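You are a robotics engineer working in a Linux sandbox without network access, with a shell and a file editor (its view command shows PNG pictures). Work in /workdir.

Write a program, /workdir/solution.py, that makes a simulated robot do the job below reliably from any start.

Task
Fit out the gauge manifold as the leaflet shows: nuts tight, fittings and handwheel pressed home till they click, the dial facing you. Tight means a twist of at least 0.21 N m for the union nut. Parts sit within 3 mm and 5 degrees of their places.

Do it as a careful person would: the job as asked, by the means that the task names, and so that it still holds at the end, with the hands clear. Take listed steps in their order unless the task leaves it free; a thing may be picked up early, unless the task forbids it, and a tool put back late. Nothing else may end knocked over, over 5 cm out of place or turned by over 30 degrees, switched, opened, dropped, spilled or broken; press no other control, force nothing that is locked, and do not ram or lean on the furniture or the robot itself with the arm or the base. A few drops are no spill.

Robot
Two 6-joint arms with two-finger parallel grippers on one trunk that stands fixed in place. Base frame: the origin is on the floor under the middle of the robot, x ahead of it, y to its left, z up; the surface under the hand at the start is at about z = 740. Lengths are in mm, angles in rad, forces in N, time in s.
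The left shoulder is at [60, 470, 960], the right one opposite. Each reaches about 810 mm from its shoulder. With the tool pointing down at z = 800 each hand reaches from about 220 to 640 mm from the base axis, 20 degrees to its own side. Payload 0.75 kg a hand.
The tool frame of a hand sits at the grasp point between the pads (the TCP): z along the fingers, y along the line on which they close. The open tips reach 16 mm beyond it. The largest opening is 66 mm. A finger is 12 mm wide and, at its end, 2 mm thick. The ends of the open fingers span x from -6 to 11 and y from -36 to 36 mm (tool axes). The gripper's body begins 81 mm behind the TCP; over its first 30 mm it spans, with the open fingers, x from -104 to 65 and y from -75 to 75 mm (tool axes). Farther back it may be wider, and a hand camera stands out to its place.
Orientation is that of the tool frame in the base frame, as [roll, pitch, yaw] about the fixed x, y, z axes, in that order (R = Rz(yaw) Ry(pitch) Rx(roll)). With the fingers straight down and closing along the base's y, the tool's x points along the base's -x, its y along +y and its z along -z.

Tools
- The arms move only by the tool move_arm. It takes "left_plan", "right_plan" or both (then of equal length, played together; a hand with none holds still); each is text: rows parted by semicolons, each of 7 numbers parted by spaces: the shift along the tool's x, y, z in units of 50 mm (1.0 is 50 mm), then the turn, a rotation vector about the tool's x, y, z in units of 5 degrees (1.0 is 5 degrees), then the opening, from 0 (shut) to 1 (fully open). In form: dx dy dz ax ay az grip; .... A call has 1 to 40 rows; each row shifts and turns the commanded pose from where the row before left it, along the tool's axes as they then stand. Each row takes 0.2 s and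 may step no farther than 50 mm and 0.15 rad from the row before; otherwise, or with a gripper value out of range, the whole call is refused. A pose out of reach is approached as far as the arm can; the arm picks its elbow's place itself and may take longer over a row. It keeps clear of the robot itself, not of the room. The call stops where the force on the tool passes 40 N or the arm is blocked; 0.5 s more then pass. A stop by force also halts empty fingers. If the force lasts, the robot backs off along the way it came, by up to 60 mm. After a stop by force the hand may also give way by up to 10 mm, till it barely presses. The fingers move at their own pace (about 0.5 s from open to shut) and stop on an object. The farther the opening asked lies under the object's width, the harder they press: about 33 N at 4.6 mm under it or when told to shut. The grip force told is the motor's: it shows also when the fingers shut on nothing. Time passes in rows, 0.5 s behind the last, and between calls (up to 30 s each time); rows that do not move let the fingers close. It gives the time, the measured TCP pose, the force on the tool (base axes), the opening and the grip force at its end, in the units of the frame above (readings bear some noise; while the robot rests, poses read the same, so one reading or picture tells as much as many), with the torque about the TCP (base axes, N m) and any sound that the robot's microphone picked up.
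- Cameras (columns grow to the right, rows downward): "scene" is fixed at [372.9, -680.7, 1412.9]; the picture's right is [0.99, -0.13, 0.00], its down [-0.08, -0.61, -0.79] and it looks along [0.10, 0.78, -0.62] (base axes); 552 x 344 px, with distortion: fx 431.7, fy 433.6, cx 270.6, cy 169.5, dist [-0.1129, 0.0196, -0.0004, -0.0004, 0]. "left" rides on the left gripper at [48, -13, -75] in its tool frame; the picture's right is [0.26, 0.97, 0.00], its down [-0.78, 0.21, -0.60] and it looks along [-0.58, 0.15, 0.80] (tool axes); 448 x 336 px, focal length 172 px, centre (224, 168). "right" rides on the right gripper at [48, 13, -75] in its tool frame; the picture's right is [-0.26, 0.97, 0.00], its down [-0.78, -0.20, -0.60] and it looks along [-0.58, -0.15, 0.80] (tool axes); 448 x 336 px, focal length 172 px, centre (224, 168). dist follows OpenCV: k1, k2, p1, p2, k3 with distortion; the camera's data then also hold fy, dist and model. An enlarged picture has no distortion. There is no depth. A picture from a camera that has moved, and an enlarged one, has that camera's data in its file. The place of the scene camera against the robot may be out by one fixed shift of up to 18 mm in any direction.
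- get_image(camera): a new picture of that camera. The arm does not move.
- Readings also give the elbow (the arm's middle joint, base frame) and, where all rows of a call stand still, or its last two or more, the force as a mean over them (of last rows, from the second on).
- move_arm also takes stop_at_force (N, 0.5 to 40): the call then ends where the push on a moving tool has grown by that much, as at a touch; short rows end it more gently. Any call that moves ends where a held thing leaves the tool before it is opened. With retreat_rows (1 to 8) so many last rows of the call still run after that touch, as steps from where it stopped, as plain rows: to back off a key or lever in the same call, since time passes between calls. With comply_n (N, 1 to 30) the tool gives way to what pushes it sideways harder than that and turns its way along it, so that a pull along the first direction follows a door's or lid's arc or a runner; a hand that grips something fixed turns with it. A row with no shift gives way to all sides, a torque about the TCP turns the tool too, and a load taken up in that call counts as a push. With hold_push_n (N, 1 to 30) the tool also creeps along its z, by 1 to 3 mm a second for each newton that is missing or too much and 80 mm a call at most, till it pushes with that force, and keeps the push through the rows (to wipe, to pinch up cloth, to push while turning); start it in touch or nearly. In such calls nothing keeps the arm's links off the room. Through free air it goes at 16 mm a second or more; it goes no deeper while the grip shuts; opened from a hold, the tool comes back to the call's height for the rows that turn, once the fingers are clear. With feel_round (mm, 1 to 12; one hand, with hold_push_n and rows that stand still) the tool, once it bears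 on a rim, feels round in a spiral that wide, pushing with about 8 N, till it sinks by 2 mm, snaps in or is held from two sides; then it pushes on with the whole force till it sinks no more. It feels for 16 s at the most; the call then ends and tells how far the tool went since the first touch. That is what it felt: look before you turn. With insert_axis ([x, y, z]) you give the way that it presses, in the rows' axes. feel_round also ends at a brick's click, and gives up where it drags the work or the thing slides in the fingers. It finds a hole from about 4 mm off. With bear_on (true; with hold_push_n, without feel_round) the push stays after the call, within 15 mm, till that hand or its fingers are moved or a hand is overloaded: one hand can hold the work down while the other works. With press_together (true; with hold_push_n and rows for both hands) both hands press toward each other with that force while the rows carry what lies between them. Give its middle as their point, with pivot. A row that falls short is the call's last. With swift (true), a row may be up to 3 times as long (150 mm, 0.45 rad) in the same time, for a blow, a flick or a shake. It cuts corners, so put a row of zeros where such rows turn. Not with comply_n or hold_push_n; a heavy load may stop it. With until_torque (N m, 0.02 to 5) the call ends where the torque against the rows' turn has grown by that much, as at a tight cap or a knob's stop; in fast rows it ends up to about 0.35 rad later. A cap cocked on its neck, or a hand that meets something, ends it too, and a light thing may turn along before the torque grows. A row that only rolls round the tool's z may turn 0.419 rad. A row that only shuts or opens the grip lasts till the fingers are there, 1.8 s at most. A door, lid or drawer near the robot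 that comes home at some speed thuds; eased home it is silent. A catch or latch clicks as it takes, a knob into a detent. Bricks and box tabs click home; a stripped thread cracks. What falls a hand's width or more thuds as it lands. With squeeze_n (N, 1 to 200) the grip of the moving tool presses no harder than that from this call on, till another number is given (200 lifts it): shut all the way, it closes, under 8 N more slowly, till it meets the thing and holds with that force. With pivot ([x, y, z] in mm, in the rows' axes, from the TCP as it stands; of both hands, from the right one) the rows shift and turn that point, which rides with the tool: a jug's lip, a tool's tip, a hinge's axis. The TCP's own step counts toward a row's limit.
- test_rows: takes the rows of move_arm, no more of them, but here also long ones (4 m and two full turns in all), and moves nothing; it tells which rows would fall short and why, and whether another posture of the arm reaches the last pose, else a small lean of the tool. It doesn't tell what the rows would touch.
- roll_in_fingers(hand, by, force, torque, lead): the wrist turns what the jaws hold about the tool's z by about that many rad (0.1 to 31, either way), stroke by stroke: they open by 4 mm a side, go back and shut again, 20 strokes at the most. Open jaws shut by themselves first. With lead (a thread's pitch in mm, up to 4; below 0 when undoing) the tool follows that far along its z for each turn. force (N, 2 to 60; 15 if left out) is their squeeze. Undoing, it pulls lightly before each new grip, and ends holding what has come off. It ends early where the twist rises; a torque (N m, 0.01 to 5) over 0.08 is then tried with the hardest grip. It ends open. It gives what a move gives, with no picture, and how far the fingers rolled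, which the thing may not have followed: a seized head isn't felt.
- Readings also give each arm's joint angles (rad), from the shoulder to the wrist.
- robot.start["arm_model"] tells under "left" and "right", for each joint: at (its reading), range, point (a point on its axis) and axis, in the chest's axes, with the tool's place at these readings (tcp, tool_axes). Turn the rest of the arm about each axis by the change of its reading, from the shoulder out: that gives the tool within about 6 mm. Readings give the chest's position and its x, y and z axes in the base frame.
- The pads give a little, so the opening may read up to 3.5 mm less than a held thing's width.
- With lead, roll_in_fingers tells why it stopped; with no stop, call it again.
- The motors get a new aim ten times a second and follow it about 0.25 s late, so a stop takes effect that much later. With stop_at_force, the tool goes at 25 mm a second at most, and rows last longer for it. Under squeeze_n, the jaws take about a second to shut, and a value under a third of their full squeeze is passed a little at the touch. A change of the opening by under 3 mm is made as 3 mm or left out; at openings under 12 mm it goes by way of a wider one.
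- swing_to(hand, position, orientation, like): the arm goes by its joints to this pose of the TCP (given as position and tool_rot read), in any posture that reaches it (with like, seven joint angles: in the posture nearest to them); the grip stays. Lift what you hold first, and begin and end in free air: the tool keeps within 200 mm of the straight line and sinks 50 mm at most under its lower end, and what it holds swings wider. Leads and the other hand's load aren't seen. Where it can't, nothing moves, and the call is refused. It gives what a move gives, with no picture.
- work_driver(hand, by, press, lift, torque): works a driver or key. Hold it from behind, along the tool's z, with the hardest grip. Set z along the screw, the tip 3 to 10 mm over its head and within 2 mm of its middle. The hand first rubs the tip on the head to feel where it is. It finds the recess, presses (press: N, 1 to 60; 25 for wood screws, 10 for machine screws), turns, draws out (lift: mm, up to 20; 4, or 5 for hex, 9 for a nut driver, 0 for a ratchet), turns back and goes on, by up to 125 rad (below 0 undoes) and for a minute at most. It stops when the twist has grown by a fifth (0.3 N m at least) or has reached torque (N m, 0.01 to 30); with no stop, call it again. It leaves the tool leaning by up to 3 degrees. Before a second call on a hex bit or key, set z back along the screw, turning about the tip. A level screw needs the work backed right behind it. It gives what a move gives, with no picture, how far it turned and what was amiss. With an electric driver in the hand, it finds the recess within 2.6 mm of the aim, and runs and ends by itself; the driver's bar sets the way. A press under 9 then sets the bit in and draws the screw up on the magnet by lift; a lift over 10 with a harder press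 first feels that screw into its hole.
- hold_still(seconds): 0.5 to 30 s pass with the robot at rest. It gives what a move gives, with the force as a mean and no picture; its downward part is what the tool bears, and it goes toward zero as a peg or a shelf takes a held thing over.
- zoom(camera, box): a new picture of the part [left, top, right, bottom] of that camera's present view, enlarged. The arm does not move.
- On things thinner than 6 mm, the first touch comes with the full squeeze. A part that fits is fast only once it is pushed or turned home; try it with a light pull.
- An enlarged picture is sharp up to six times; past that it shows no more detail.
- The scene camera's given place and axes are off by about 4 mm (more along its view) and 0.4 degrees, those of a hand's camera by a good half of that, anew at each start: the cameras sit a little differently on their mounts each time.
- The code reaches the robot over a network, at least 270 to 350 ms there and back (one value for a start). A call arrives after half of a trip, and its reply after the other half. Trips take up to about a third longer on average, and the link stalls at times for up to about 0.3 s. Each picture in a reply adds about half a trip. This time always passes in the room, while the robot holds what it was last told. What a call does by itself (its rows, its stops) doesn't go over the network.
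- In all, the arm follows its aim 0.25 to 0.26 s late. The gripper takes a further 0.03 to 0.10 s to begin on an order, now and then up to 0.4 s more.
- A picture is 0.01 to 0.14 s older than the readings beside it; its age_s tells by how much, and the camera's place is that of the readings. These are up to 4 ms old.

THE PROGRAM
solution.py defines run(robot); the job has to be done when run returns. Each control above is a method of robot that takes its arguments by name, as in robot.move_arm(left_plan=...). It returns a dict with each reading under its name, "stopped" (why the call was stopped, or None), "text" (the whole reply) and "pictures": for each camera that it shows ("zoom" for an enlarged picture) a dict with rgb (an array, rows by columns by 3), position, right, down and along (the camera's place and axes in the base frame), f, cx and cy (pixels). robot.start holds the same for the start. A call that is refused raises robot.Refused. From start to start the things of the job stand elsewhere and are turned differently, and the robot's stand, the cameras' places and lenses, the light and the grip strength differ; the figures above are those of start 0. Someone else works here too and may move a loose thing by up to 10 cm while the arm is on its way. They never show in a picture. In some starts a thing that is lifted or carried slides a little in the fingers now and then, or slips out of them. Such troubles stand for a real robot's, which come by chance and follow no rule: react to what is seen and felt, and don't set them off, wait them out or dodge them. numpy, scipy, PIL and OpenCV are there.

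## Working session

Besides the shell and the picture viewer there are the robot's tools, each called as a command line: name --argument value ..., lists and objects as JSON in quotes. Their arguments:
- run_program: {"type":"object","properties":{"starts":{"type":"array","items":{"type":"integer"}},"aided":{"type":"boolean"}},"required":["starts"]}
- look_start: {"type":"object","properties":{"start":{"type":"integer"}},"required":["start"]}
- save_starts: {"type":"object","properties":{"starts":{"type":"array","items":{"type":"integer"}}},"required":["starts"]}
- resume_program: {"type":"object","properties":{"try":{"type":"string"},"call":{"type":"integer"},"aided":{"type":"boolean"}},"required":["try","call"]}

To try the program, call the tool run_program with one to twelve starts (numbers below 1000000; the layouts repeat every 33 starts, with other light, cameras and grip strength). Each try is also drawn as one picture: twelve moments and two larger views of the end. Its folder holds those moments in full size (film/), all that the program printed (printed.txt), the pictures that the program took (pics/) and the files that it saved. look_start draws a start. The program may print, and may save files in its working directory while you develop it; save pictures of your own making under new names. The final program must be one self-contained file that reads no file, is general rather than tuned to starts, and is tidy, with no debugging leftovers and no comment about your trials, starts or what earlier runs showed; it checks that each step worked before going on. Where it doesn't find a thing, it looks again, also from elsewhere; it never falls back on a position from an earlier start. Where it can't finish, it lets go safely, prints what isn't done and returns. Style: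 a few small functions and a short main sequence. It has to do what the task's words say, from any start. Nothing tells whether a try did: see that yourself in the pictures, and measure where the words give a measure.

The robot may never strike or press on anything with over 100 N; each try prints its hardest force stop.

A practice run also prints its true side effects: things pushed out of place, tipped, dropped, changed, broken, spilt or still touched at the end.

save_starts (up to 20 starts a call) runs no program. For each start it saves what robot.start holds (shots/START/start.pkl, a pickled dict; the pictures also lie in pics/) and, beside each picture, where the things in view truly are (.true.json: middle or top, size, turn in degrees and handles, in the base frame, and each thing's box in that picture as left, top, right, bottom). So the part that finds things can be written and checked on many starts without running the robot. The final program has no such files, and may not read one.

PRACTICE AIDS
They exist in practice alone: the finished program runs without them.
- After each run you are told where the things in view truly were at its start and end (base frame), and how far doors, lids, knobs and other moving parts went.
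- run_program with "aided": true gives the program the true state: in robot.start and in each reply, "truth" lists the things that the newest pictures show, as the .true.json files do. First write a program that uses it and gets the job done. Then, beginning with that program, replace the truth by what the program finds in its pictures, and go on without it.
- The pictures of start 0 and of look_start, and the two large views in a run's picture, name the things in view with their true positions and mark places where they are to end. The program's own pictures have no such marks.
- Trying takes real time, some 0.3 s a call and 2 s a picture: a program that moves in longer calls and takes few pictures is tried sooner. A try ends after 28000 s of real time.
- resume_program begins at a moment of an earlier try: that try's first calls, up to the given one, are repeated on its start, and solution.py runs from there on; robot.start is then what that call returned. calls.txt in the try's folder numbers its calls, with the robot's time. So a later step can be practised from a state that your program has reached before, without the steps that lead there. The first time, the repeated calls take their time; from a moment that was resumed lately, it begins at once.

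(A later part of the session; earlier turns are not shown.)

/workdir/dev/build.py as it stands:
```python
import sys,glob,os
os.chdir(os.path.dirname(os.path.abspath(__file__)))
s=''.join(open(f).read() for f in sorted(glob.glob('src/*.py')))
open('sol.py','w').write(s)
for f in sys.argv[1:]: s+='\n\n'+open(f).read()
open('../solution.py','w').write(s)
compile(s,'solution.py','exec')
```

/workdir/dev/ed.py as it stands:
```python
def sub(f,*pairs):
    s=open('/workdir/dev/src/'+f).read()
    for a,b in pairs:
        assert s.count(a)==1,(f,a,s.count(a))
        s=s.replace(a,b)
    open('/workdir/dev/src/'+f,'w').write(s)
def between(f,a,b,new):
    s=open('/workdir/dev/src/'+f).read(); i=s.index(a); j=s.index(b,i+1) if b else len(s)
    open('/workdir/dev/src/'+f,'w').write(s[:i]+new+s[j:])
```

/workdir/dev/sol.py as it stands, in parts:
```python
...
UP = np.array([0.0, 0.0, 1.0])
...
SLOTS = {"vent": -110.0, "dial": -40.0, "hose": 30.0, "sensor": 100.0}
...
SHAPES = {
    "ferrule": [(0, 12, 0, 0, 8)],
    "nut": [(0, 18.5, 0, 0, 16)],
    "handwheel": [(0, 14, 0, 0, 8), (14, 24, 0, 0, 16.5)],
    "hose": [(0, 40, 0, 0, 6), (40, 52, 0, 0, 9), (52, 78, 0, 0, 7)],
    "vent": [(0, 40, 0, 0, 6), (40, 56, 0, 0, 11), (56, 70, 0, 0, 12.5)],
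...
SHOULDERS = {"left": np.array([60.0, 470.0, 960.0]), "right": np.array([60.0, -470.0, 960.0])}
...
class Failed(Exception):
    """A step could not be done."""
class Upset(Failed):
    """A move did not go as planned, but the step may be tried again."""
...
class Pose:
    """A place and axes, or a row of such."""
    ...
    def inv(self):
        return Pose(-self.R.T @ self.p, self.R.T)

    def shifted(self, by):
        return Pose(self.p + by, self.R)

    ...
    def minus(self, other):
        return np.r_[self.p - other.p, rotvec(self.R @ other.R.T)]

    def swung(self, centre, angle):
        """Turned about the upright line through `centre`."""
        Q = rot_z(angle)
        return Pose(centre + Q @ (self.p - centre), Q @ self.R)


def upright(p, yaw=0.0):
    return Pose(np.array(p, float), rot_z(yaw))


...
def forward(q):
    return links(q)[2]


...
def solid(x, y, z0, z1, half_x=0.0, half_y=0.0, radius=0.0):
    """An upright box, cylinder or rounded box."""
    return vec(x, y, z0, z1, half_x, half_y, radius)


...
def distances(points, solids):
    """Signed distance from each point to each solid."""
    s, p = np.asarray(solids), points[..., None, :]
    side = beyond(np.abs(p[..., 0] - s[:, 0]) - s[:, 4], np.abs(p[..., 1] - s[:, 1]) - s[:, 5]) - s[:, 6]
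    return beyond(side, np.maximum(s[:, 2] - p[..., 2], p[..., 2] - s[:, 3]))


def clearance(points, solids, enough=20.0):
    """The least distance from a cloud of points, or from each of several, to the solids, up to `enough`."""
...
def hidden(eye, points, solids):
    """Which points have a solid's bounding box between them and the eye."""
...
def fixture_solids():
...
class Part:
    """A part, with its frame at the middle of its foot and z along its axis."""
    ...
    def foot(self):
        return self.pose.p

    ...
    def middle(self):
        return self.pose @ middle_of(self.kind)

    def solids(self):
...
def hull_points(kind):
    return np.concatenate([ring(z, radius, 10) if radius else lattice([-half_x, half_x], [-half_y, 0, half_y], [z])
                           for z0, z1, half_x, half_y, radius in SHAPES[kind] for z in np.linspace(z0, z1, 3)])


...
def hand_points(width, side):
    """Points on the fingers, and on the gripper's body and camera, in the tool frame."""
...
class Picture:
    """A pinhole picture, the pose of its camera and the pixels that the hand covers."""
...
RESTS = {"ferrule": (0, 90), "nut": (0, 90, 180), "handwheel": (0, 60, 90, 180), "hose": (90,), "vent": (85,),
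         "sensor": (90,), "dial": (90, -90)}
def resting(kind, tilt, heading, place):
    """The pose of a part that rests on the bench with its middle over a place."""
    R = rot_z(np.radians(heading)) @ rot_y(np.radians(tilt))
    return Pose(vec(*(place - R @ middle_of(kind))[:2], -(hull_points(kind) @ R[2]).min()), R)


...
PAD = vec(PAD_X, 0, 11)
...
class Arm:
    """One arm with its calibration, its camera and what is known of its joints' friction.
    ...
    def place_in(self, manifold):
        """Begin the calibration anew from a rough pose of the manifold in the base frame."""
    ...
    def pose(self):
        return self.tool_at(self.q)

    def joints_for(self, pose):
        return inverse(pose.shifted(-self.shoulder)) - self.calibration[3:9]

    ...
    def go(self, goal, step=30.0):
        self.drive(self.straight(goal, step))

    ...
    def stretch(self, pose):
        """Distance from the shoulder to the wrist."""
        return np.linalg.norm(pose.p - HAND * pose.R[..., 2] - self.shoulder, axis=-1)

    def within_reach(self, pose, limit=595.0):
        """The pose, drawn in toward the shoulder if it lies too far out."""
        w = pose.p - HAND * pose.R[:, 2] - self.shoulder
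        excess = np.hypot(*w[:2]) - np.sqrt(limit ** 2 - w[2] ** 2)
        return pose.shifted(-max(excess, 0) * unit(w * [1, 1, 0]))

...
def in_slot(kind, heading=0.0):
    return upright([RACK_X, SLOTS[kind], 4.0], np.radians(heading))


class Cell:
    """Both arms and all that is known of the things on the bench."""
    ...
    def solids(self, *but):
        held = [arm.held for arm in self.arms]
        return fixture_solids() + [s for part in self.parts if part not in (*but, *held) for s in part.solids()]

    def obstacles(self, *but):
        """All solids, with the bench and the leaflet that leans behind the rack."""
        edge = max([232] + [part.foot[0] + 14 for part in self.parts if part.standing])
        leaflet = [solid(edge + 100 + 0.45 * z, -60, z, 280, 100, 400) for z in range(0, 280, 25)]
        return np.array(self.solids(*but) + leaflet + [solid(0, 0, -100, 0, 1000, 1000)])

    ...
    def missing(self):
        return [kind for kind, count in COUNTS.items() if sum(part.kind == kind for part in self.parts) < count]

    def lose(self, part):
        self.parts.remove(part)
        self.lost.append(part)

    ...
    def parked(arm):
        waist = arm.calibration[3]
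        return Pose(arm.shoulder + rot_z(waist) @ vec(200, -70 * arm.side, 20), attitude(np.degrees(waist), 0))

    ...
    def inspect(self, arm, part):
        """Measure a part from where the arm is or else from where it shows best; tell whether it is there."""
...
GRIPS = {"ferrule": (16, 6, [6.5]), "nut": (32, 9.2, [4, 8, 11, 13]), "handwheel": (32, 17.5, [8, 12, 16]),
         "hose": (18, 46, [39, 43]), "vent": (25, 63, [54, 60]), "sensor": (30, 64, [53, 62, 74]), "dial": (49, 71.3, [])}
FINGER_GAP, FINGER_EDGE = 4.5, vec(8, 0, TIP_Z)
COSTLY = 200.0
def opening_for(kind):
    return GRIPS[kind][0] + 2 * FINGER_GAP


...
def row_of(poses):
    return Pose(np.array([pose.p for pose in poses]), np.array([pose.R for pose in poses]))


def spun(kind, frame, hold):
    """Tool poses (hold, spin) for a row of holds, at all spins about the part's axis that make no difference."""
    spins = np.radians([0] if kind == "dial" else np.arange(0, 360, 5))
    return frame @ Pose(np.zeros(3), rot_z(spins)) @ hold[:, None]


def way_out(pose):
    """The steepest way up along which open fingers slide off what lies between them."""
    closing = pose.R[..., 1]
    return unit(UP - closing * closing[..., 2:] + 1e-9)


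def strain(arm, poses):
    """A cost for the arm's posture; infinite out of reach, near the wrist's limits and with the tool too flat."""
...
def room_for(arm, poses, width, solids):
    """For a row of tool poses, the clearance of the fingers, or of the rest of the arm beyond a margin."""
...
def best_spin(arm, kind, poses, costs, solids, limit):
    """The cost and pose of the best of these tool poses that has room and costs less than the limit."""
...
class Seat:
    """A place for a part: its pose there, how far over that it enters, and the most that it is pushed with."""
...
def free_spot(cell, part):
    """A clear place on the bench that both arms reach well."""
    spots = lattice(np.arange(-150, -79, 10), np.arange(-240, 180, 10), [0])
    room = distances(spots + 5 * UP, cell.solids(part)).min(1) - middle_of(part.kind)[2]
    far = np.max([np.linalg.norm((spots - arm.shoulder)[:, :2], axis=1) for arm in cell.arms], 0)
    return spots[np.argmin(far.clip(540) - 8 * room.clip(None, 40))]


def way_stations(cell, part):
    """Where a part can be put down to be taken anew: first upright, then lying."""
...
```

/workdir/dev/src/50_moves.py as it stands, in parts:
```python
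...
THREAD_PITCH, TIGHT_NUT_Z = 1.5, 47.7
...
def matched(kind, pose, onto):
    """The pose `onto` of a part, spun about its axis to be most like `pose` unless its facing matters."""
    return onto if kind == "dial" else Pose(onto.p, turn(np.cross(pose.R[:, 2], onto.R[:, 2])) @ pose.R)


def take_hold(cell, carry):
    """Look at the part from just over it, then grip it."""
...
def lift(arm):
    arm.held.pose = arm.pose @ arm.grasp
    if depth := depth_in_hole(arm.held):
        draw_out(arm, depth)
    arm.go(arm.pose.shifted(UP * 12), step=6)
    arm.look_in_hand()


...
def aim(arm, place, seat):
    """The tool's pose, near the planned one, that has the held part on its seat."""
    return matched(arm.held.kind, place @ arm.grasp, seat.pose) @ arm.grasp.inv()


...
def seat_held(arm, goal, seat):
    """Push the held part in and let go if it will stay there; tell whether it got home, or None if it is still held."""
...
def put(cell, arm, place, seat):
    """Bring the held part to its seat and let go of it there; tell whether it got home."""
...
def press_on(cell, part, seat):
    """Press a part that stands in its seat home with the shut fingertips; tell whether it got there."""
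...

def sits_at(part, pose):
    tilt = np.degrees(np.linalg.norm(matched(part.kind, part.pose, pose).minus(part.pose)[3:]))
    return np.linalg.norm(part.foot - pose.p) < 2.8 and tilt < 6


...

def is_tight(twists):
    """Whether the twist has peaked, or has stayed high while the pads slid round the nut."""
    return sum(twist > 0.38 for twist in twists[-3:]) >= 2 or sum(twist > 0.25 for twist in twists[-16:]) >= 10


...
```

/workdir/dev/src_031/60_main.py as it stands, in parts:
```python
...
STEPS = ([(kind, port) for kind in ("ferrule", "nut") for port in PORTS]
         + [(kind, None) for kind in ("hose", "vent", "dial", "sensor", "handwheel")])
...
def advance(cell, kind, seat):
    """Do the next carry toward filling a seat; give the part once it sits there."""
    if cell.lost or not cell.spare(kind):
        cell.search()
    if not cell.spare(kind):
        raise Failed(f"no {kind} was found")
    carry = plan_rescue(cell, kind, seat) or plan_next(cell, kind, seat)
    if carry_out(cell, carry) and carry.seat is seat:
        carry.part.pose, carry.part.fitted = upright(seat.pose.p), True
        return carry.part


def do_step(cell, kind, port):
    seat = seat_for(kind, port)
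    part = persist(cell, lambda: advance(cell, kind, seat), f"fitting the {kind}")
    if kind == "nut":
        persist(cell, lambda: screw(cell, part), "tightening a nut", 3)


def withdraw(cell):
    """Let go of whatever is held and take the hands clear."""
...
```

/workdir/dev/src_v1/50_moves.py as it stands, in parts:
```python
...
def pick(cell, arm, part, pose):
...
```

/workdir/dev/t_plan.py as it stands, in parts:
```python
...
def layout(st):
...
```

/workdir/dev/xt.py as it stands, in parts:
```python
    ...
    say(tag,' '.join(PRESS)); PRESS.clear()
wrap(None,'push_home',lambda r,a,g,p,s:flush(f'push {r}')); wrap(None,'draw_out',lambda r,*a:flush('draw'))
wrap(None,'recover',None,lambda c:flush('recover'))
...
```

```bash
cd /workdir/dev; python3 - <<'E'
from ed import *
between('50_moves.py','def sits_at','def is_tight','''def astray(part, seat):
    """How far a part is shifted (mm) and turned (degrees) from its seat."""
    return matched(part.kind, part.pose, seat.pose).minus(part.pose) * np.repeat([1, np.degrees(1)], 3)


def entered(part, seat):
    """Whether a part stands well down in its seat."""
    off = part.foot - seat.pose.p
    return part.standing and np.hypot(*off[:2]) < 2.5 and off[2] < 0.7 * seat.entry


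def deliver(cell, arm, place, seat):
    """Lift the held part and put it on its seat, beginning anew after an upset as long as it is held."""
    for tries_left in (2, 1, 0):
        try:
            lift(arm)
            return put(cell, arm, place, seat)
        except Upset:
            if not (tries_left and arm.holding):
                raise


def carry_out(cell, carry):
    """Do one carry; tell whether the part was then seen to sit on its seat."""
    arm, part, seat = carry.arm, carry.part, carry.seat
    take_hold(cell, carry)
    home = seat_held(arm, aim(arm, arm.pose, seat), seat) if entered(part, seat) else None
    if home is None:
        home = deliver(cell, arm, carry.place, seat)
    if seat.clicks and not home and cell.inspect(arm, part) and entered(part, seat) and abs(astray(part, seat)[5]) < 2.5:
        home = press_on(cell, part, seat)
    if not cell.inspect(cell.active, part):
        cell.lose(part)
        return False
    return home and (np.linalg.norm(astray(part, seat).reshape(2, 3), axis=1) < [2.8, 4.5]).all()


def lay_aside(cell, arm, anyhow):
    """Put the held part down on the bench or back in the rack; if it won't go so, then just as it is held."""
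    part, hold = arm.held, row_of([arm.grasp.inv()])
    as_held = Pose(free_spot(cell, part), (arm.pose @ arm.grasp).R)
    seats = [] if anyhow else [seat for stations in way_stations(cell, part) for seat in stations]
    if part.kind in SLOTS and not anyhow:
        seats.append(Seat(in_slot(part.kind), 21, 5))
    for seat in seats + [Seat(as_held.shifted(-UP * (as_held @ hull_points(part.kind))[:, 2].min()))]:
        poses = spun(part.kind, seat.pose, hold)[0]
        _, place = best_spin(arm, part.kind, poses, strain(arm, poses), cell.obstacles(), COSTLY)
        if place:
            return deliver(cell, arm, place, seat)
    raise Failed(f"there is no place to put the {part.kind} down")


def recover(cell):
    """After an upset, free the working hand and raise it."""
    arm = cell.active
    for attempt in range(3):
        with suppress(Upset):
            if arm.held and not arm.holding:
                arm.held.pose = arm.pose @ arm.grasp
                cell.lose(arm.held)
                arm.held = None
            if arm.held:
                lay_aside(cell, arm, anyhow=attempt > 0)
            arm.grip(max(arm.opening, arm.width + 2 * FINGER_GAP * (arm.opening == 0)))
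            arm.go(arm.within_reach(arm.pose.shifted(way_out(arm.pose) * np.clip(110 - arm.pose.p[2], 0, 40))), step=10)
            return
    raise Failed("the hand could not be freed")


''')
sub('60_main.py',('''    if carry_out(cell, carry) and carry.seat is seat:
        carry.part.pose, carry.part.fitted = upright(seat.pose.p), True
        return carry.part
''','''    carry.arm.shunned += [carry.pick, carry.place]
    if carry_out(cell, carry):
        carry.arm.shunned.clear()
        if carry.seat is seat:
            carry.part.pose, carry.part.fitted = upright(seat.pose.p), True
            return carry.part
'''))
E
sed -i "s/wrap(None,'push_home',lambda r,a,g,p,s:/wrap(None,'push_home',lambda r,a,g,p,s,l:/" xt.py
cat > t_sim.py <<'E'
"""Kinematic dry run of the whole program (no physics, no vision): t_sim.py layout... ; layout>=100 = random mix; >=10000 also drops."""
from t_plan import *
import sol,collections
POOL=None
def pool():
    global POOL
    if POOL is None:
        POOL=[layout(i) for i in range(20)]; POOL=[(M,[(p.kind,p.foot) for p in c.parts[4:]]) for c,M in POOL]
    return POOL
def make(st):
    rng=np.random.default_rng(st)
    if st<100:
        c,M=layout(st)
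    else:
        c,_=layout(0); M=pool()[rng.integers(20)][0]; c.parts=c.parts[:4]
        for a in c.arms: a.place_in(upright(M))
    while c.missing():
        kind=c.missing()[0]; M0,ps=pool()[rng.integers(20)]; f=ps[rng.integers(len(ps))][1]+np.r_[rng.normal(size=2)*12,0]
        r=SHAPES[kind][-1][-1]
        if distances(f+8*UP,c.solids()).min()>r+3 and distances(f+8*UP,c.solids()[len(fixture_solids()):]).min()>r+14 and 225<f[0]+M[0]<690 and f[0]<226 and -400<f[1]<226 and np.hypot(*(f+M)[:2])<720: c.parts.append(Part(kind,upright(f)))
    for a in c.arms:
        a.calibration[3:9]=np.radians(rng.normal(size=6)*[1,.6,.6,2,1.2,2]); a.q=a.joints_for(c.parked(a))
    c.active=c.arms[1]; return c,M,rng
OUT=[]; G={}
def drive(a,path,push=None,**k):
    Q=np.array(path); G['calls']+=1
    if len(Q):
        if Q[:,1].max()>1.2: OUT.append('LEAN%.2f'%Q[:,1].max())
        f,b=hand_points(round(a.width),a.side); d=clearance(forward(Q).shifted(SHOULDERS[a.name])@np.vstack([f,b]),[solid(-325,0,0,835,500,1000)]).min()
        if d<3: OUT.append('STAND%.0f'%d)
        if Q[:,4].min()<0.12: OUT.append('PITCH%.2f'%Q[:,4].min())
        if np.abs(Q[:,[3,5]]).max()>3.0: OUT.append('ROLL')
        if np.abs(np.diff(np.vstack([a.q,Q]),axis=0)).max()>0.6: OUT.append('JUMP%.1f'%np.abs(np.diff(np.vstack([a.q,Q]),axis=0)).max())
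        a.q=Q[-1]
    if a.held and G['drop'] and len(Q)>8 and G['rng'].random()<G['drop']:
        a.width=0; raise Upset('slip')
Arm.drive=drive
def grip(a,o):
    a.opening=a.width=o
    if o==0:
        p=min(G['c'].parts,key=lambda p:np.linalg.norm(p.pose@(UP*GRIPS[p.kind][1])-a.pose@PAD)); a.width=GRIPS[p.kind][0]-1.5
Arm.grip=grip; Arm.look_in_hand=lambda a:None; Arm.sight=lambda *a:None
def picture(a,*r):
    p=Picture(a.robot.start['pictures'][a.name],a.pose@a.eye) if not hasattr(a,'_p') else a._p; a._p=p; p.pose=a.pose@a.eye; return p
Arm.picture=picture
def look_at(c,a,p):
    return (~hidden((a.pose@a.eye).p,p.pose@hull_points(p.kind),c.solids(p,*[x for x in c.parts if np.linalg.norm(x.foot-p.foot)<12]))).mean()>0.3 or a.opening==66
Cell.look_at=look_at
def search(c):
    rng=G['rng']
    for p in c.lost:
        for k in range(999):
            n=Part(p.kind,resting(p.kind,rng.choice(RESTS[p.kind]),rng.uniform(0,360),p.middle+np.r_[rng.normal(size=2)*(15+k/5),0]))
            if distances(n.pose@hull_points(p.kind),c.solids()).min()>1 and n.middle[0]<200: break
        c.parts.append(n); OUT.append('drop %s%s t%.0f'%(p.kind,n.middle[:2].round(),np.degrees(np.arccos(n.pose.R[2,2]))))
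    c.lost=[]
Cell.search=search
def push_home(a,goal,point,seat,limit):
    a.go(goal); return not seat.clicks or limit>=32 or G['rng'].random()<.3
sol.push_home=push_home
def turn_stroke(a,nut,span,tw):
    start=a.pose; a.drive([a.joints_for(start.swung(nut.foot,-np.radians(d))) for d in np.linspace(0,span,20)]); tw+=[.5]; nut.foot[2]=TIGHT_NUT_Z; return span
sol.turn_stroke=turn_stroke
_i=Failed.__init__
def fi(s,*a): _i(s,*a); a[0]=='slip' or OUT.append('!'+a[0])
Failed.__init__=fi
_co=sol.carry_out
def co(c,k):
    G['n']+=1; S=c.obstacles(k.part); r=room_for(k.arm,row_of([k.pick,k.place]),opening_for(k.part.kind),S)
    if G['loud'] or r[0]<1.5 or r[1]<1 or k.arm.stretch(k.pick)>588 or k.arm.stretch(k.place)>580 or -k.pick.R[2,2]<.55 or k.part.kind in SLOTS and not k.seat.clicks:
        OUT.append('%s%s %s t%.0f/%.0f r%.1f/%.1f s%.0f/%.0f%s'%(k.part.kind[:3],k.part.middle[:2].round().astype(int).tolist(),k.arm.name[0],*np.degrees(np.arccos([-k.pick.R[2,2],-k.place.R[2,2]])),*r,k.arm.stretch(k.pick),k.arm.stretch(k.place),'' if k.seat.entry else '>st'))
    return _co(c,k)
sol.carry_out=co
def sim(st,loud=False):
    c,M,rng=make(st); OUT.clear(); G.update(c=c,rng=rng,n=0,calls=0,drop=.15*(st>=10000),loud=loud); t0=time.time(); res='ok'
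    try:
        for step in STEPS: do_step(c,*step)
    except Failed as e: res='FAIL'; OUT.append(str([(p.kind[:3],*p.middle[:2].round().astype(int).tolist()) for p in c.parts if not p.fitted]))
    withdraw(c); o=[k+('x%d'%n if n>1 else '') for k,n in collections.Counter(OUT).items()]
    print(st,res,M[:2].astype(int),G['n'],'%.0fs'%(time.time()-t0),' | '.join(o),flush=True); return c
if __name__=='__main__':
    for a in sys.argv[1:]:
        lo,hi=(list(map(int,a.split('-')))*2)[:2]
        for st in range(lo,hi+1): sim(st)
E
python3 build.py; export OMP_NUM_THREADS=1 OPENBLAS_NUM_THREADS=1; (timeout 560 python3 t_sim.py 0-9 > /tmp/s1.txt 2>&1 &  timeout 560 python3 t_sim.py 10-19 > /tmp/s2.txt 2>&1; wait); cat /tmp/s1.txt /tmp/s2.txt | cut -c1-420
```

```text
0 FAIL [460   0] 5 17s !the fingers did not close on the nutx3 | !tightening a nut did not succeed | [('ven', 110, -110), ('dia', 110, -40), ('hos', 110, 30), ('sen', 110, 100), ('nut', -142, -62), ('nut', 112, -219), ('nut', 37, -20), ('han', -164, -142)]
1 FAIL [410 150] 6 11s dia[110, -40] l t36/54 r20.0/1.8 s493/381>st | !the fingers did not close on the nutx3 | !tightening a nut did not succeed | [('ven', 110, -110), ('dia', -150, -70), ('hos', 110, 30), ('sen', 110, 100), ('nut', -128, -174), ('nut', -9, -216), ('nut', 59, -209), ('han', -98, 147)]
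2 FAIL [460 -50] 5 10s fer[62, 43] r t22/22 r0.7/1.3 s578/451 | !the fingers did not close on the nutx3 | !tightening a nut did not succeed | [('ven', 110, -110), ('dia', 110, -40), ('hos', 110, 30), ('sen', 110, 100), ('nut', 38, -49), ('nut', 24, 193), ('nut', 208, -50), ('han', -144, 120)]
3 FAIL [460 100] 5 5s !the fingers did not close on the nutx3 | !tightening a nut did not succeed | [('ven', 110, -110), ('dia', 110, -40), ('hos', 110, 30), ('sen', 110, 100), ('nut', -90, 153), ('nut', -161, -238), ('nut', 57, -201), ('han', -135, -120)]
4 FAIL [460  50] 5 3s !the fingers did not close on the nutx3 | !tightening a nut did not succeed | [('ven', 110, -110), ('dia', 110, -40), ('hos', 110, 30), ('sen', 110, 100), ('nut', -154, 91), ('nut', 34, 175), ('nut', 175, 64), ('han', -44, -9)]
5 FAIL [460   0] 6 6s !the fingers did not close on the nutx3 | !tightening a nut did not succeed | [('ven', 110, -110), ('dia', 110, -40), ('hos', 110, 30), ('sen', 110, 100), ('nut', -185, -151), ('nut', -101, -276), ('nut', -10, -264), ('han', -37, 212)]
6 FAIL [ 460 -100] 8 9s fer[45, 142] l t10/10 r2.7/6.5 s592/499>st | !the fingers did not close on the nutx3 | !tightening a nut did not succeed | [('ven', 110, -110), ('dia', 110, -40), ('hos', 110, 30), ('sen', 110, 100), ('nut', 189, -86), ('han', -150, -30)]
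7 FAIL [460 100] 5 4s !the fingers did not close on the nutx3 | !tightening a nut did not succeed | [('ven', 110, -110), ('dia', 110, -40), ('hos', 110, 30), ('sen', 110, 100), ('nut', -54, -34), ('nut', 55, -221), ('nut', -48, -243), ('han', -168, -271)]
8 FAIL [510  50] 5 4s !the fingers did not close on the nutx3 | !tightening a nut did not succeed | [('ven', 110, -110), ('dia', 110, -40), ('hos', 110, 30), ('sen', 110, 100), ('nut', 37, -162), ('nut', -153, -257), ('nut', -88, -82), ('han', -108, 148)]
9 FAIL [460   0] 7 5s !the fingers did not close on the nutx3 | !tightening a nut did not succeed | [('ven', 110, -110), ('dia', 110, -40), ('hos', 110, 30), ('sen', 110, 100), ('nut', 178, -156), ('nut', 182, 44), ('nut', 116, -193), ('han', -163, -130)]
10 FAIL [460   0] 5 13s !the fingers did not close on the nutx3 | !tightening a nut did not succeed | [('ven', 110, -110), ('dia', 110, -40), ('hos', 110, 30), ('sen', 110, 100), ('nut', -107, -57), ('nut', 42, -14), ('nut', -128, -129), ('han', -162, -215)]
11 FAIL [460  50] 6 14s nut[42, -57] r t22/22 r1.1/13.0 s592/479>st | !the fingers did not close on the nutx3 | !tightening a nut did not succeed | [('ven', 110, -110), ('dia', 110, -40), ('hos', 110, 30), ('sen', 110, 100), ('nut', -42, 29), ('nut', 169, 136), ('nut', -80, -70), ('han', 33, -214)]
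12 FAIL [510   0] 6 5s !the fingers did not close on the nutx3 | !tightening a nut did not succeed | [('ven', 110, -110), ('dia', 110, -40), ('hos', 110, 30), ('sen', 110, 100), ('nut', -91, -178), ('nut', -185, -101), ('nut', -73, 3), ('han', 130, 185)]
13 FAIL [460   0] 7 9s !the fingers did not close on the nutx3 | !tightening a nut did not succeed | [('ven', 110, -110), ('dia', 110, -40), ('hos', 110, 30), ('sen', 110, 100), ('nut', -113, -238), ('nut', -157, -5), ('nut', -84, -3), ('han', -112, -104)]
14 FAIL [460   0] 5 4s !the fingers did not close on the nutx3 | !tightening a nut did not succeed | [('ven', 110, -110), ('dia', 110, -40), ('hos', 110, 30), ('sen', 110, 100), ('nut', 172, 127), ('nut', -70, -20), ('nut', -121, -215), ('han', -156, -20)]
15 FAIL [460 -50] 5 4s !the fingers did not close on the nutx3 | !tightening a nut did not succeed | [('ven', 110, -110), ('dia', 110, -40), ('hos', 110, 30), ('sen', 110, 100), ('nut', -52, -61), ('nut', -139, -131), ('nut', -182, -211), ('han', -143, -60)]
16 FAIL [460 100] 5 5s !the fingers did not close on the nutx3 | !tightening a nut did not succeed | [('ven', 110, -110), ('dia', 110, -40), ('hos', 110, 30), ('sen', 110, 100), ('nut', -93, -123), ('nut', 179, 42), ('nut', -46, -266), ('han', -144, -180)]
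17 FAIL [460 -50] 5 5s !the fingers did not close on the nutx3 | !tightening a nut did not succeed | [('ven', 110, -110), ('dia', 110, -40), ('hos', 110, 30), ('sen', 110, 100), ('nut', 79, -262), ('nut', 79, 190), ('nut', 41, -4), ('han', -86, 101)]
18 FAIL [ 460 -100] 7 7s !the fingers did not close on the nutx3 | !tightening a nut did not succeed | [('ven', 110, -110), ('dia', 110, -40), ('hos', 110, 30), ('sen', 110, 100), ('nut', -44, -29), ('han', -157, -109)]
19 FAIL [410 100] 6 6s !the fingers did not close on the nutx3 | !tightening a nut did not succeed | [('ven', 110, -110), ('dia', 110, -40), ('hos', 110, 30), ('sen', 110, 100), ('nut', 170, -80), ('nut', -22, -216), ('nut', -129, -192), ('han', 49, 117)]
```

```bash
cd /workdir/dev; sed -i "s/key=lambda p:np.linalg.norm(p.pose@(UP\*GRIPS\[p.kind\]\[1\])-a.pose@PAD))/key=lambda p:np.linalg.norm(p.pose@(UP*GRIPS[p.kind][1])-a.pose@PAD)+99*(p.fitted and p.kind!='nut'))/" t_sim.py; cat > par.sh <<'E'
#!/bin/bash
export OMP_NUM_THREADS=1 OPENBLAS_NUM_THREADS=1
timeout 570 python3 t_sim.py $1 > /tmp/s1.txt 2>&1 &
timeout 570 python3 t_sim.py $2 > /tmp/s2.txt 2>&1; wait; cat /tmp/s1.txt /tmp/s2.txt | cut -c1-${3:-420}
E
chmod +x par.sh; ./par.sh 0-9 10-19
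```

```text
0 ok [460   0] 13 33s nut[37, -20] r t16/16 r1.8/10.7 s590/507
1 ok [410 150] 14 16s dia[110, -40] l t36/54 r20.0/1.8 s493/381>st
2 ok [460 -50] 14 27s fer[62, 43] r t22/22 r0.7/1.3 s578/451 | dia[110, -40] r t36/54 r20.0/1.8 s542/539>st
3 ok [460 100] 13 8s 
4 ok [460  50] 14 20s sen[110, 100] l t66/24 r7.1/9.9 s530/438>st
5 ok [460   0] 15 10s 
6 ok [ 460 -100] 14 12s fer[45, 142] l t10/10 r2.7/6.5 s592/499>st
7 ok [460 100] 13 7s 
8 ok [510  50] 14 9s 
9 ok [460   0] 16 12s sen[110, 100] l t66/24 r7.1/9.9 s528/438>st
10 ok [460   0] 13 27s nut[42, -14] r t20/20 r2.3/9.1 s589/492
11 ok [460  50] 14 17s nut[42, -57] r t22/22 r1.1/13.0 s592/479>st
12 ok [510   0] 15 9s 
13 ok [460   0] 15 13s 
14 ok [460   0] 13 6s 
15 ok [460 -50] 13 8s 
16 ok [460 100] 14 25s sen[110, 100] l t66/24 r7.1/9.9 s537/412>st
17 ok [460 -50] 14 11s 
18 ok [ 460 -100] 13 8s 
19 ok [410 100] 15 27s ven[110, -110] r t42/43 r20.0/7.0 s511/500>st
```

```bash
cd /workdir/dev; mkdir -p /tmp/bg && cp sol.py t_sim.py t_plan.py /tmp/bg/ && sed -i "s#/workdir/dev#/tmp/bg#" /tmp/bg/t_plan.py; cd /tmp/bg; export OMP_NUM_THREADS=1 OPENBLAS_NUM_THREADS=1; nohup nice -n 19 python3 t_sim.py 100-179 10000-10059 > /tmp/bg/a.txt 2>&1 &
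cd /workdir/dev; python3 build.py xh.py xt.py
```

```text
(no output)
```

run_program --starts '[1,2,3,5,6,8,10,11,12,13,16,19]'

```text
start 1: the program ran to its end; ended at 229 s after 136 calls; force stops 0; side effects: none; picture: runs/033_start1/film.png
truly, at the start (base frame, mm): sealing ferrule middle [634.0, 114.0, 746.0], turned 164.0 degrees; sealing ferrule middle [443.0, 84.0, 746.0], turned 60.0 degrees; sealing ferrule middle [282.0, 128.0, 746.0], turned -4.0 degrees; union nut middle [356.0, 139.0, 749.0], turned -19.0 degrees; dial gauge middle [520.0, 110.0, 792.0], turned -90.0 degrees; union nut middle [282.0, -24.0, 749.0], turned -109.0 degrees; vacuum sensor middle [520.0, 250.0, 792.0], turned -90.0 degrees; union nut middle [401.0, -66.0, 749.0], turned 113.0 degrees; vent fitting middle [520.0, 40.0, 779.0], turned -90.0 degrees; union nut middle [469.0, -59.0, 749.0], turned -162.0 degrees; hose nozzle middle [520.0, 180.0, 783.0], turned -90.0 degrees; valve handwheel middle [312.0, 297.0, 752.0], turned -18.0 degrees
truly, at the end (base frame, mm): sealing ferrule middle [634.0, 114.0, 746.0], turned 164.0 degrees; sealing ferrule middle [473.0, 128.0, 746.0], turned 62.0 degrees; sealing ferrule middle [411.0, 270.0, 797.0], turned 25.0 degrees; union nut middle [356.0, 139.0, 749.0], turned -19.0 degrees; dial gauge middle [520.0, 110.0, 792.0], turned -90.0 degrees; union nut middle [282.0, -24.0, 749.0], turned -109.0 degrees; vacuum sensor middle [520.0, 250.0, 792.0], turned -90.0 degrees; union nut middle [401.0, -66.0, 749.0], turned 113.0 degrees; vent fitting middle [520.0, 40.0, 779.0], turned -90.0 degrees; union nut middle [469.0, -59.0, 749.0], turned -162.0 degrees; hose nozzle middle [520.0, 180.0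, 783.0], turned -90.0 degrees; valve handwheel middle [312.0, 297.0, 752.0], turned -18.0 degrees; wear plate middle [510.0, -485.0, 752.0], turned -90.0 degrees; leaflet middle [803.0, 157.0, 873.0], turned -92.0 degrees; gear case middle [600.0, -485.0, 757.0], turned -90.0 degrees
Stopped: 1.00152 is not a number from 0 to 1. Not done: ferrule (vent port), ferrule (hose port), nut (dial port), nut (sensor port), nut (vent port), nut (hose port), hose, vent, dial, sensor, handwheel
 File "solution.py", line 1819, in call
    r=fn(**k); s.n+=1
           ~~~~~~~~~~~~^^
Refused: 1.00152 is not a number from 0 to 1

start 2: the program ran to its end; ended at 1739 s after 1040 calls; force stops 0; side effects: none; picture: runs/033_start2/film.png
truly, at the start (base frame, mm): sealing ferrule middle [522.0, -7.0, 746.0], turned 60.0 degrees; sealing ferrule middle [418.0, -63.0, 746.0], turned 12.0 degrees; sealing ferrule middle [326.0, -61.0, 746.0], turned -153.0 degrees; sealing ferrule middle [383.0, 173.0, 746.0], turned 97.0 degrees; union nut middle [498.0, -99.0, 749.0], turned 80.0 degrees; dial gauge middle [570.0, -90.0, 792.0], turned -90.0 degrees; union nut middle [484.0, 143.0, 749.0], turned -64.0 degrees; vacuum sensor middle [570.0, 50.0, 792.0], turned -90.0 degrees; union nut middle [402.0, 111.0, 749.0], turned 21.0 degrees; vent fitting middle [570.0, -160.0, 779.0], turned -90.0 degrees; union nut middle [668.0, -100.0, 749.0], turned 25.0 degrees; hose nozzle middle [570.0, -20.0, 783.0], turned -90.0 degrees; valve handwheel middle [316.0, 70.0, 752.0], turned -136.0 degrees
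truly, at the end (base frame, mm): union nut middle [460.0, -62.0, 797.0], turned -89.0 degrees; dial gauge middle [460.0, 70.0, 826.0], turned -90.0 degrees; union nut middle [460.0, 4.0, 797.0], turned 135.0 degrees; vacuum sensor middle [460.0, 4.0, 826.0], turned -126.0 degrees; union nut middle [460.0, 70.0, 797.0], turned -150.0 degrees; vent fitting middle [460.0, -62.0, 813.0], turned -86.0 degrees; union nut middle [460.0, -128.0, 797.0], turned -134.0 degrees; hose nozzle middle [460.0, -128.0, 817.0], turned -91.0 degrees; valve handwheel middle [460.0, -190.0, 802.0], turned -165.0 degrees

start 3: the program ran to its end; ended at 1664 s after 1018 calls; force stops 0; side effects: none; picture: runs/033_start3/film.png
truly, at the start (base frame, mm): sealing ferrule middle [684.0, 176.0, 746.0], turned 106.0 degrees; sealing ferrule middle [430.0, 65.0, 746.0], turned -63.0 degrees; sealing ferrule middle [419.0, 270.0, 746.0], turned 54.0 degrees; sealing ferrule middle [507.0, 151.0, 746.0], turned -103.0 degrees; union nut middle [370.0, 253.0, 749.0], turned 161.0 degrees; dial gauge middle [570.0, 60.0, 792.0], turned -90.0 degrees; union nut middle [299.0, -138.0, 749.0], turned 124.0 degrees; vacuum sensor middle [570.0, 200.0, 792.0], turned -90.0 degrees; union nut middle [304.0, 179.0, 749.0], turned 26.0 degrees; vent fitting middle [570.0, -10.0, 779.0], turned -90.0 degrees; union nut middle [517.0, -101.0, 749.0], turned 12.0 degrees; hose nozzle middle [570.0, 130.0, 783.0], turned -90.0 degrees; valve handwheel middle [325.0, -20.0, 752.0], turned -97.0 degrees
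truly, at the end (base frame, mm): union nut middle [460.0, 154.0, 797.0], turned 6.0 degrees; dial gauge middle [460.0, 220.0, 826.0], turned -89.0 degrees; union nut middle [460.0, 88.0, 797.0], turned -5.0 degrees; vacuum sensor middle [460.0, 154.0, 826.0], turned -105.0 degrees; union nut middle [460.0, 220.0, 797.0], turned -161.0 degrees; vent fitting middle [460.0, 88.0, 813.0], turned -79.0 degrees; union nut middle [460.0, 22.0, 797.0], turned -127.0 degrees; hose nozzle middle [460.0, 22.0, 817.0], turned -109.0 degrees; valve handwheel middle [460.0, -40.0, 802.0], turned -110.0 degrees; wear plate middle [560.0, -535.0, 752.0], turned -90.0 degrees

start 5: the program ran to its end; ended at 1700 s after 1052 calls; force stops 0; side effects: none; picture: runs/033_start5/film.png
truly, at the start (base frame, mm): sealing ferrule middle [380.0, 16.0, 746.0], turned 67.0 degrees; sealing ferrule middle [526.0, 28.0, 746.0], turned 166.0 degrees; sealing ferrule middle [489.0, 127.0, 746.0], turned 107.0 degrees; sealing ferrule middle [276.0, 120.0, 746.0], turned -121.0 degrees; union nut middle [275.0, -151.0, 749.0], turned 96.0 degrees; dial gauge middle [570.0, -40.0, 792.0], turned -90.0 degrees; union nut middle [359.0, -276.0, 749.0], turned -39.0 degrees; vacuum sensor middle [570.0, 100.0, 792.0], turned -90.0 degrees; union nut middle [450.0, -264.0, 749.0], turned -32.0 degrees; vent fitting middle [570.0, -110.0, 779.0], turned -90.0 degrees; union nut middle [318.0, -4.0, 749.0], turned -147.0 degrees; hose nozzle middle [570.0, 30.0, 783.0], turned -90.0 degrees; valve handwheel middle [423.0, 212.0, 752.0], turned 163.0 degrees
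truly, at the end (base frame, mm): union nut middle [460.0, 54.0, 797.0], turned -86.0 degrees; dial gauge middle [460.0, 120.0, 826.0], turned -88.0 degrees; union nut middle [460.0, -78.0, 797.0], turned 128.0 degrees; vacuum sensor middle [460.0, 54.0, 826.0], turned -126.0 degrees; union nut middle [460.0, -12.0, 797.0], turned -157.0 degrees; vent fitting middle [460.0, -12.0, 813.0], turned -82.0 degrees; hose nozzle middle [460.0, -78.0, 817.0], turned -117.0 degrees; valve handwheel middle [277.0, -68.0, 752.0], turned 125.0 degrees; wear plate middle [560.0, -635.0, 752.0], turned -90.0 degrees
Stopped: no arm can get at the handwheel. Not done: handwheel

start 6: the program ran to its end; ended at 1748 s after 1064 calls; force stops 0; side effects: none; picture: runs/033_start6/film.png
truly, at the start (base frame, mm): sealing ferrule middle [505.0, 42.0, 746.0], turned -94.0 degrees; sealing ferrule middle [475.0, 118.0, 746.0], turned 54.0 degrees; sealing ferrule middle [431.0, -76.0, 746.0], turned -143.0 degrees; sealing ferrule middle [404.0, -162.0, 746.0], turned -110.0 degrees; union nut middle [296.0, 97.0, 749.0], turned -69.0 degrees; dial gauge middle [570.0, -140.0, 792.0], turned -90.0 degrees; union nut middle [649.0, -186.0, 749.0], turned -71.0 degrees; vacuum sensor middle [570.0, 0.0, 792.0], turned -90.0 degrees; union nut middle [557.0, -327.0, 749.0], turned 169.0 degrees; vent fitting middle [570.0, -210.0, 779.0], turned -90.0 degrees; union nut middle [398.0, -301.0, 749.0], turned -172.0 degrees; hose nozzle middle [570.0, -70.0, 783.0], turned -90.0 degrees; valve handwheel middle [310.0, -130.0, 752.0], turned -114.0 degrees
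truly, at the end (base frame, mm): sealing ferrule middle [460.0, -46.0, 797.0], turned -110.0 degrees; union nut middle [460.0, 20.0, 797.0], turned 144.0 degrees; dial gauge middle [460.0, 20.0, 826.0], turned -90.0 degrees; union nut middle [460.0, -178.0, 797.0], turned 61.0 degrees; vacuum sensor middle [460.0, -46.0, 826.0], turned -101.0 degrees; union nut middle [460.0, -46.0, 797.0], turned 45.0 degrees; vent fitting middle [460.0, -112.0, 813.0], turned -75.0 degrees; union nut middle [460.0, -112.0, 797.0], turned 47.0 degrees; hose nozzle middle [460.0, -178.0, 817.0], turned -66.0 degrees; valve handwheel middle [460.0, -240.0, 802.0], turned -145.0 degrees

start 8: the program ran to its end; ended at 1859 s after 1127 calls; force stops 1, the hardest at 40 N; side effects: none; picture: runs/033_start8/film.png
truly, at the start (base frame, mm): sealing ferrule middle [407.0, 254.0, 746.0], turned -54.0 degrees; sealing ferrule middle [477.0, -2.0, 746.0], turned -81.0 degrees; sealing ferrule middle [416.0, 48.0, 746.0], turned 5.0 degrees; sealing ferrule middle [324.0, 113.0, 746.0], turned -161.0 degrees; union nut middle [547.0, -112.0, 749.0], turned 153.0 degrees; dial gauge middle [620.0, 10.0, 792.0], turned -90.0 degrees; union nut middle [310.0, 258.0, 749.0], turned -10.0 degrees; vacuum sensor middle [620.0, 150.0, 792.0], turned -90.0 degrees; union nut middle [357.0, -207.0, 749.0], turned -119.0 degrees; vent fitting middle [620.0, -60.0, 779.0], turned -90.0 degrees; union nut middle [422.0, -32.0, 749.0], turned 7.0 degrees; hose nozzle middle [620.0, 80.0, 783.0], turned -90.0 degrees; valve handwheel middle [402.0, 198.0, 752.0], turned 155.0 degrees
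truly, at the end (base frame, mm): union nut middle [510.0, -28.0, 797.0], turned -9.0 degrees; dial gauge middle [510.0, 170.0, 826.0], turned -89.0 degrees; union nut middle [510.0, 38.0, 797.0], turned -143.0 degrees; valve handwheel middle [510.0, -90.0, 802.0], turned 124.0 degrees

start 10: the program ran to its end; ended at 1810 s after 1064 calls; force stops 0; side effects: none; picture: runs/033_start10/film.png
truly, at the start (base frame, mm): sealing ferrule middle [344.0, 26.0, 746.0], turned 163.0 degrees; sealing ferrule middle [381.0, 64.0, 746.0], turned 57.0 degrees; sealing ferrule middle [367.0, -175.0, 746.0], turned -104.0 degrees; union nut middle [353.0, -57.0, 749.0], turned -173.0 degrees; dial gauge middle [570.0, -40.0, 792.0], turned -90.0 degrees; union nut middle [502.0, -14.0, 749.0], turned -105.0 degrees; vacuum sensor middle [570.0, 100.0, 792.0], turned -90.0 degrees; union nut middle [328.0, 172.0, 749.0], turned 149.0 degrees; vent fitting middle [570.0, -110.0, 779.0], turned -90.0 degrees; union nut middle [332.0, -129.0, 749.0], turned -177.0 degrees; hose nozzle middle [570.0, 30.0, 783.0], turned -90.0 degrees; valve handwheel middle [298.0, -215.0, 752.0], turned 84.0 degrees; wear plate middle [560.0, -635.0, 752.0], turned -90.0 degrees
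truly, at the end (base frame, mm): union nut middle [460.0, 54.0, 797.0], turned -11.0 degrees; dial gauge middle [460.0, 120.0, 826.0], turned -90.0 degrees; union nut middle [460.0, -78.0, 797.0], turned 115.0 degrees; vacuum sensor middle [460.0, 54.0, 826.0], turned -126.0 degrees; union nut middle [460.0, 120.0, 797.0], turned -12.0 degrees; vent fitting middle [460.0, -12.0, 813.0], turned -82.0 degrees; union nut middle [460.0, -12.0, 797.0], turned 26.0 degrees; hose nozzle middle [460.0, -78.0, 817.0], turned -114.0 degrees; valve handwheel middle [460.0, -140.0, 802.0], turned 74.0 degrees

start 11: the program ran to its end; ended at 1664 s after 1003 calls; force stops 0; side effects: none; picture: runs/033_start11/film.png
truly, at the start (base frame, mm): sealing ferrule middle [504.0, 225.0, 746.0], turned 7.0 degrees; sealing ferrule middle [322.0, -55.0, 746.0], turned 152.0 degrees; sealing ferrule middle [287.0, 210.0, 746.0], turned 135.0 degrees; sealing ferrule middle [300.0, 155.0, 746.0], turned 8.0 degrees; union nut middle [334.0, 29.0, 749.0], turned -168.0 degrees; dial gauge middle [570.0, 10.0, 792.0], turned -90.0 degrees; union nut middle [418.0, 79.0, 749.0], turned 25.0 degrees; vacuum sensor middle [570.0, 150.0, 792.0], turned -90.0 degrees; union nut middle [629.0, 186.0, 749.0], turned 49.0 degrees; vent fitting middle [570.0, -60.0, 779.0], turned -90.0 degrees; union nut middle [502.0, -7.0, 749.0], turned 108.0 degrees; hose nozzle middle [570.0, 80.0, 783.0], turned -90.0 degrees; valve handwheel middle [493.0, -164.0, 752.0], turned 164.0 degrees
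truly, at the end (base frame, mm): union nut middle [460.0, 170.0, 797.0], turned 50.0 degrees; dial gauge middle [460.0, 170.0, 826.0], turned -90.0 degrees; union nut middle [460.0, 104.0, 797.0], turned 140.0 degrees; vacuum sensor middle [460.0, 104.0, 826.0], turned -114.0 degrees; union nut middle [460.0, -28.0, 797.0], turned -120.0 degrees; vent fitting middle [460.0, 38.0, 813.0], turned -85.0 degrees; union nut middle [460.0, 38.0, 797.0], turned 21.0 degrees; hose nozzle middle [460.0, -28.0, 817.0], turned -109.0 degrees; valve handwheel middle [460.0, -90.0, 802.0], turned 170.0 degrees; wear plate middle [560.0, -585.0, 752.0], turned -90.0 degrees

start 12: the program ran to its end; ended at 1790 s after 1096 calls; force stops 0; side effects: none; picture: runs/033_start12/film.png
truly, at the start (base frame, mm): sealing ferrule middle [408.0, 221.0, 746.0], turned 165.0 degrees; sealing ferrule middle [407.0, 159.0, 746.0], turned -69.0 degrees; sealing ferrule middle [552.0, 156.0, 746.0], turned 49.0 degrees; sealing ferrule middle [538.0, 214.0, 746.0], turned -167.0 degrees; union nut middle [419.0, -178.0, 749.0], turned 113.0 degrees; dial gauge middle [620.0, -40.0, 792.0], turned -90.0 degrees; union nut middle [325.0, -101.0, 749.0], turned 4.0 degrees; vacuum sensor middle [620.0, 100.0, 792.0], turned -90.0 degrees; union nut middle [437.0, 3.0, 749.0], turned -167.0 degrees; vent fitting middle [620.0, -110.0, 779.0], turned -90.0 degrees; union nut middle [387.0, 87.0, 749.0], turned 19.0 degrees; hose nozzle middle [620.0, 30.0, 783.0], turned -90.0 degrees; valve handwheel middle [640.0, 185.0, 752.0], turned 135.0 degrees
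truly, at the end (base frame, mm): union nut middle [510.0, -12.0, 797.0], turned -85.0 degrees; dial gauge middle [510.0, 120.0, 826.0], turned -92.0 degrees; union nut middle [510.0, -78.0, 797.0], turned 135.0 degrees; vacuum sensor middle [510.0, 54.0, 826.0], turned -49.0 degrees; union nut middle [510.0, 54.0, 797.0], turned -10.0 degrees; vent fitting middle [510.0, -12.0, 813.0], turned -74.0 degrees; union nut middle [510.0, 120.0, 797.0], turned -115.0 degrees; hose nozzle middle [510.0, -78.0, 817.0], turned -109.0 degrees; valve handwheel middle [510.0, -140.0, 802.0], turned 85.0 degrees

start 13: the program ran to its end; ended at 1773 s after 1072 calls; force stops 0; side effects: none; picture: runs/033_start13/film.png
truly, at the start (base frame, mm): sealing ferrule middle [385.0, 123.0, 746.0], turned 93.0 degrees; sealing ferrule middle [386.0, 40.0, 746.0], turned -94.0 degrees; sealing ferrule middle [528.0, 194.0, 746.0], turned -50.0 degrees; sealing ferrule middle [323.0, 224.0, 746.0], turned 88.0 degrees; union nut middle [504.0, 29.0, 749.0], turned -31.0 degrees; dial gauge middle [570.0, -40.0, 792.0], turned -90.0 degrees; union nut middle [347.0, -238.0, 749.0], turned -65.0 degrees; vacuum sensor middle [570.0, 100.0, 792.0], turned -90.0 degrees; union nut middle [303.0, -5.0, 749.0], turned -14.0 degrees; vent fitting middle [570.0, -110.0, 779.0], turned -90.0 degrees; union nut middle [376.0, -3.0, 749.0], turned -80.0 degrees; hose nozzle middle [570.0, 30.0, 783.0], turned -90.0 degrees; valve handwheel middle [348.0, -104.0, 752.0], turned 97.0 degrees
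truly, at the end (base frame, mm): union nut middle [460.0, 54.0, 797.0], turned 115.0 degrees; dial gauge middle [460.0, 120.0, 826.0], turned -90.0 degrees; union nut middle [460.0, -78.0, 797.0], turned 148.0 degrees; vacuum sensor middle [460.0, 54.0, 826.0], turned -126.0 degrees; union nut middle [460.0, 120.0, 797.0], turned 110.0 degrees; vent fitting middle [460.0, -12.0, 813.0], turned -82.0 degrees; union nut middle [460.0, -12.0, 797.0], turned 60.0 degrees; hose nozzle middle [460.0, -78.0, 817.0], turned -115.0 degrees; valve handwheel middle [460.0, -140.0, 802.0], turned 85.0 degrees

start 16: the program ran to its end; ended at 1701 s after 1058 calls; force stops 0; side effects: none; picture: runs/033_start16/film.png
truly, at the start (base frame, mm): sealing ferrule middle [292.0, 177.0, 746.0], turned -129.0 degrees; sealing ferrule middle [400.0, 297.0, 746.0], turned -114.0 degrees; sealing ferrule middle [505.0, 26.0, 746.0], turned -3.0 degrees; sealing ferrule middle [548.0, 304.0, 746.0], turned -162.0 degrees; union nut middle [367.0, -23.0, 749.0], turned -179.0 degrees; dial gauge middle [570.0, 60.0, 792.0], turned -90.0 degrees; union nut middle [639.0, 142.0, 749.0], turned -136.0 degrees; vacuum sensor middle [570.0, 200.0, 792.0], turned -90.0 degrees; union nut middle [414.0, -166.0, 749.0], turned -14.0 degrees; vent fitting middle [570.0, -10.0, 779.0], turned -90.0 degrees; union nut middle [361.0, 160.0, 749.0], turned -24.0 degrees; hose nozzle middle [570.0, 130.0, 783.0], turned -90.0 degrees; valve handwheel middle [316.0, -80.0, 752.0], turned 62.0 degrees
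truly, at the end (base frame, mm): union nut middle [460.0, 154.0, 797.0], turned 52.0 degrees; dial gauge middle [460.0, 220.0, 826.0], turned -90.0 degrees; union nut middle [460.0, 22.0, 797.0], turned 57.0 degrees; vacuum sensor middle [460.0, 154.0, 826.0], turned 55.0 degrees; union nut middle [460.0, 88.0, 797.0], turned -122.0 degrees; vent fitting middle [460.0, 88.0, 813.0], turned -80.0 degrees; union nut middle [460.0, 220.0, 797.0], turned -167.0 degrees; hose nozzle middle [460.0, 22.0, 817.0], turned -104.0 degrees; valve handwheel middle [460.0, -40.0, 802.0], turned 55.0 degrees; wear plate middle [560.0, -535.0, 752.0], turned -90.0 degrees

start 19: the program ran to its end; ended at 1752 s after 1026 calls; force stops 0; side effects: none; picture: runs/033_start19/film.png
truly, at the start (base frame, mm): sealing ferrule middle [225.0, 202.0, 746.0], turned -8.0 degrees; sealing ferrule middle [439.0, -61.0, 746.0], turned 153.0 degrees; sealing ferrule middle [251.0, 75.0, 746.0], turned 143.0 degrees; union nut middle [580.0, 20.0, 749.0], turned 16.0 degrees; dial gauge middle [520.0, 60.0, 792.0], turned -90.0 degrees; union nut middle [289.0, 27.0, 749.0], turned -75.0 degrees; vacuum sensor middle [520.0, 200.0, 792.0], turned -90.0 degrees; union nut middle [388.0, -116.0, 749.0], turned -30.0 degrees; vent fitting middle [520.0, -10.0, 779.0], turned -90.0 degrees; union nut middle [281.0, -92.0, 749.0], turned 6.0 degrees; hose nozzle middle [520.0, 130.0, 783.0], turned -90.0 degrees; valve handwheel middle [459.0, 217.0, 752.0], turned -73.0 degrees
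truly, at the end (base frame, mm): union nut middle [410.0, 22.0, 797.0], turned -150.0 degrees; dial gauge middle [410.0, 220.0, 826.0], turned -90.0 degrees; union nut middle [410.0, 220.0, 797.0], turned 151.0 degrees; vacuum sensor middle [410.0, 154.0, 826.0], turned -91.0 degrees; union nut middle [410.0, 88.0, 797.0], turned 164.0 degrees; vent fitting middle [410.0, 88.0, 813.0], turned -80.0 degrees; union nut middle [410.0, 154.0, 797.0], turned 180.0 degrees; hose nozzle middle [410.0, 22.0, 817.0], turned -105.0 degrees; valve handwheel middle [410.0, -40.0, 802.0], turned 5.0 degrees; wear plate middle [510.0, -535.0, 752.0], turned -90.0 degrees; gear case middle [600.0, -535.0, 757.0], turned -90.0 degrees
```

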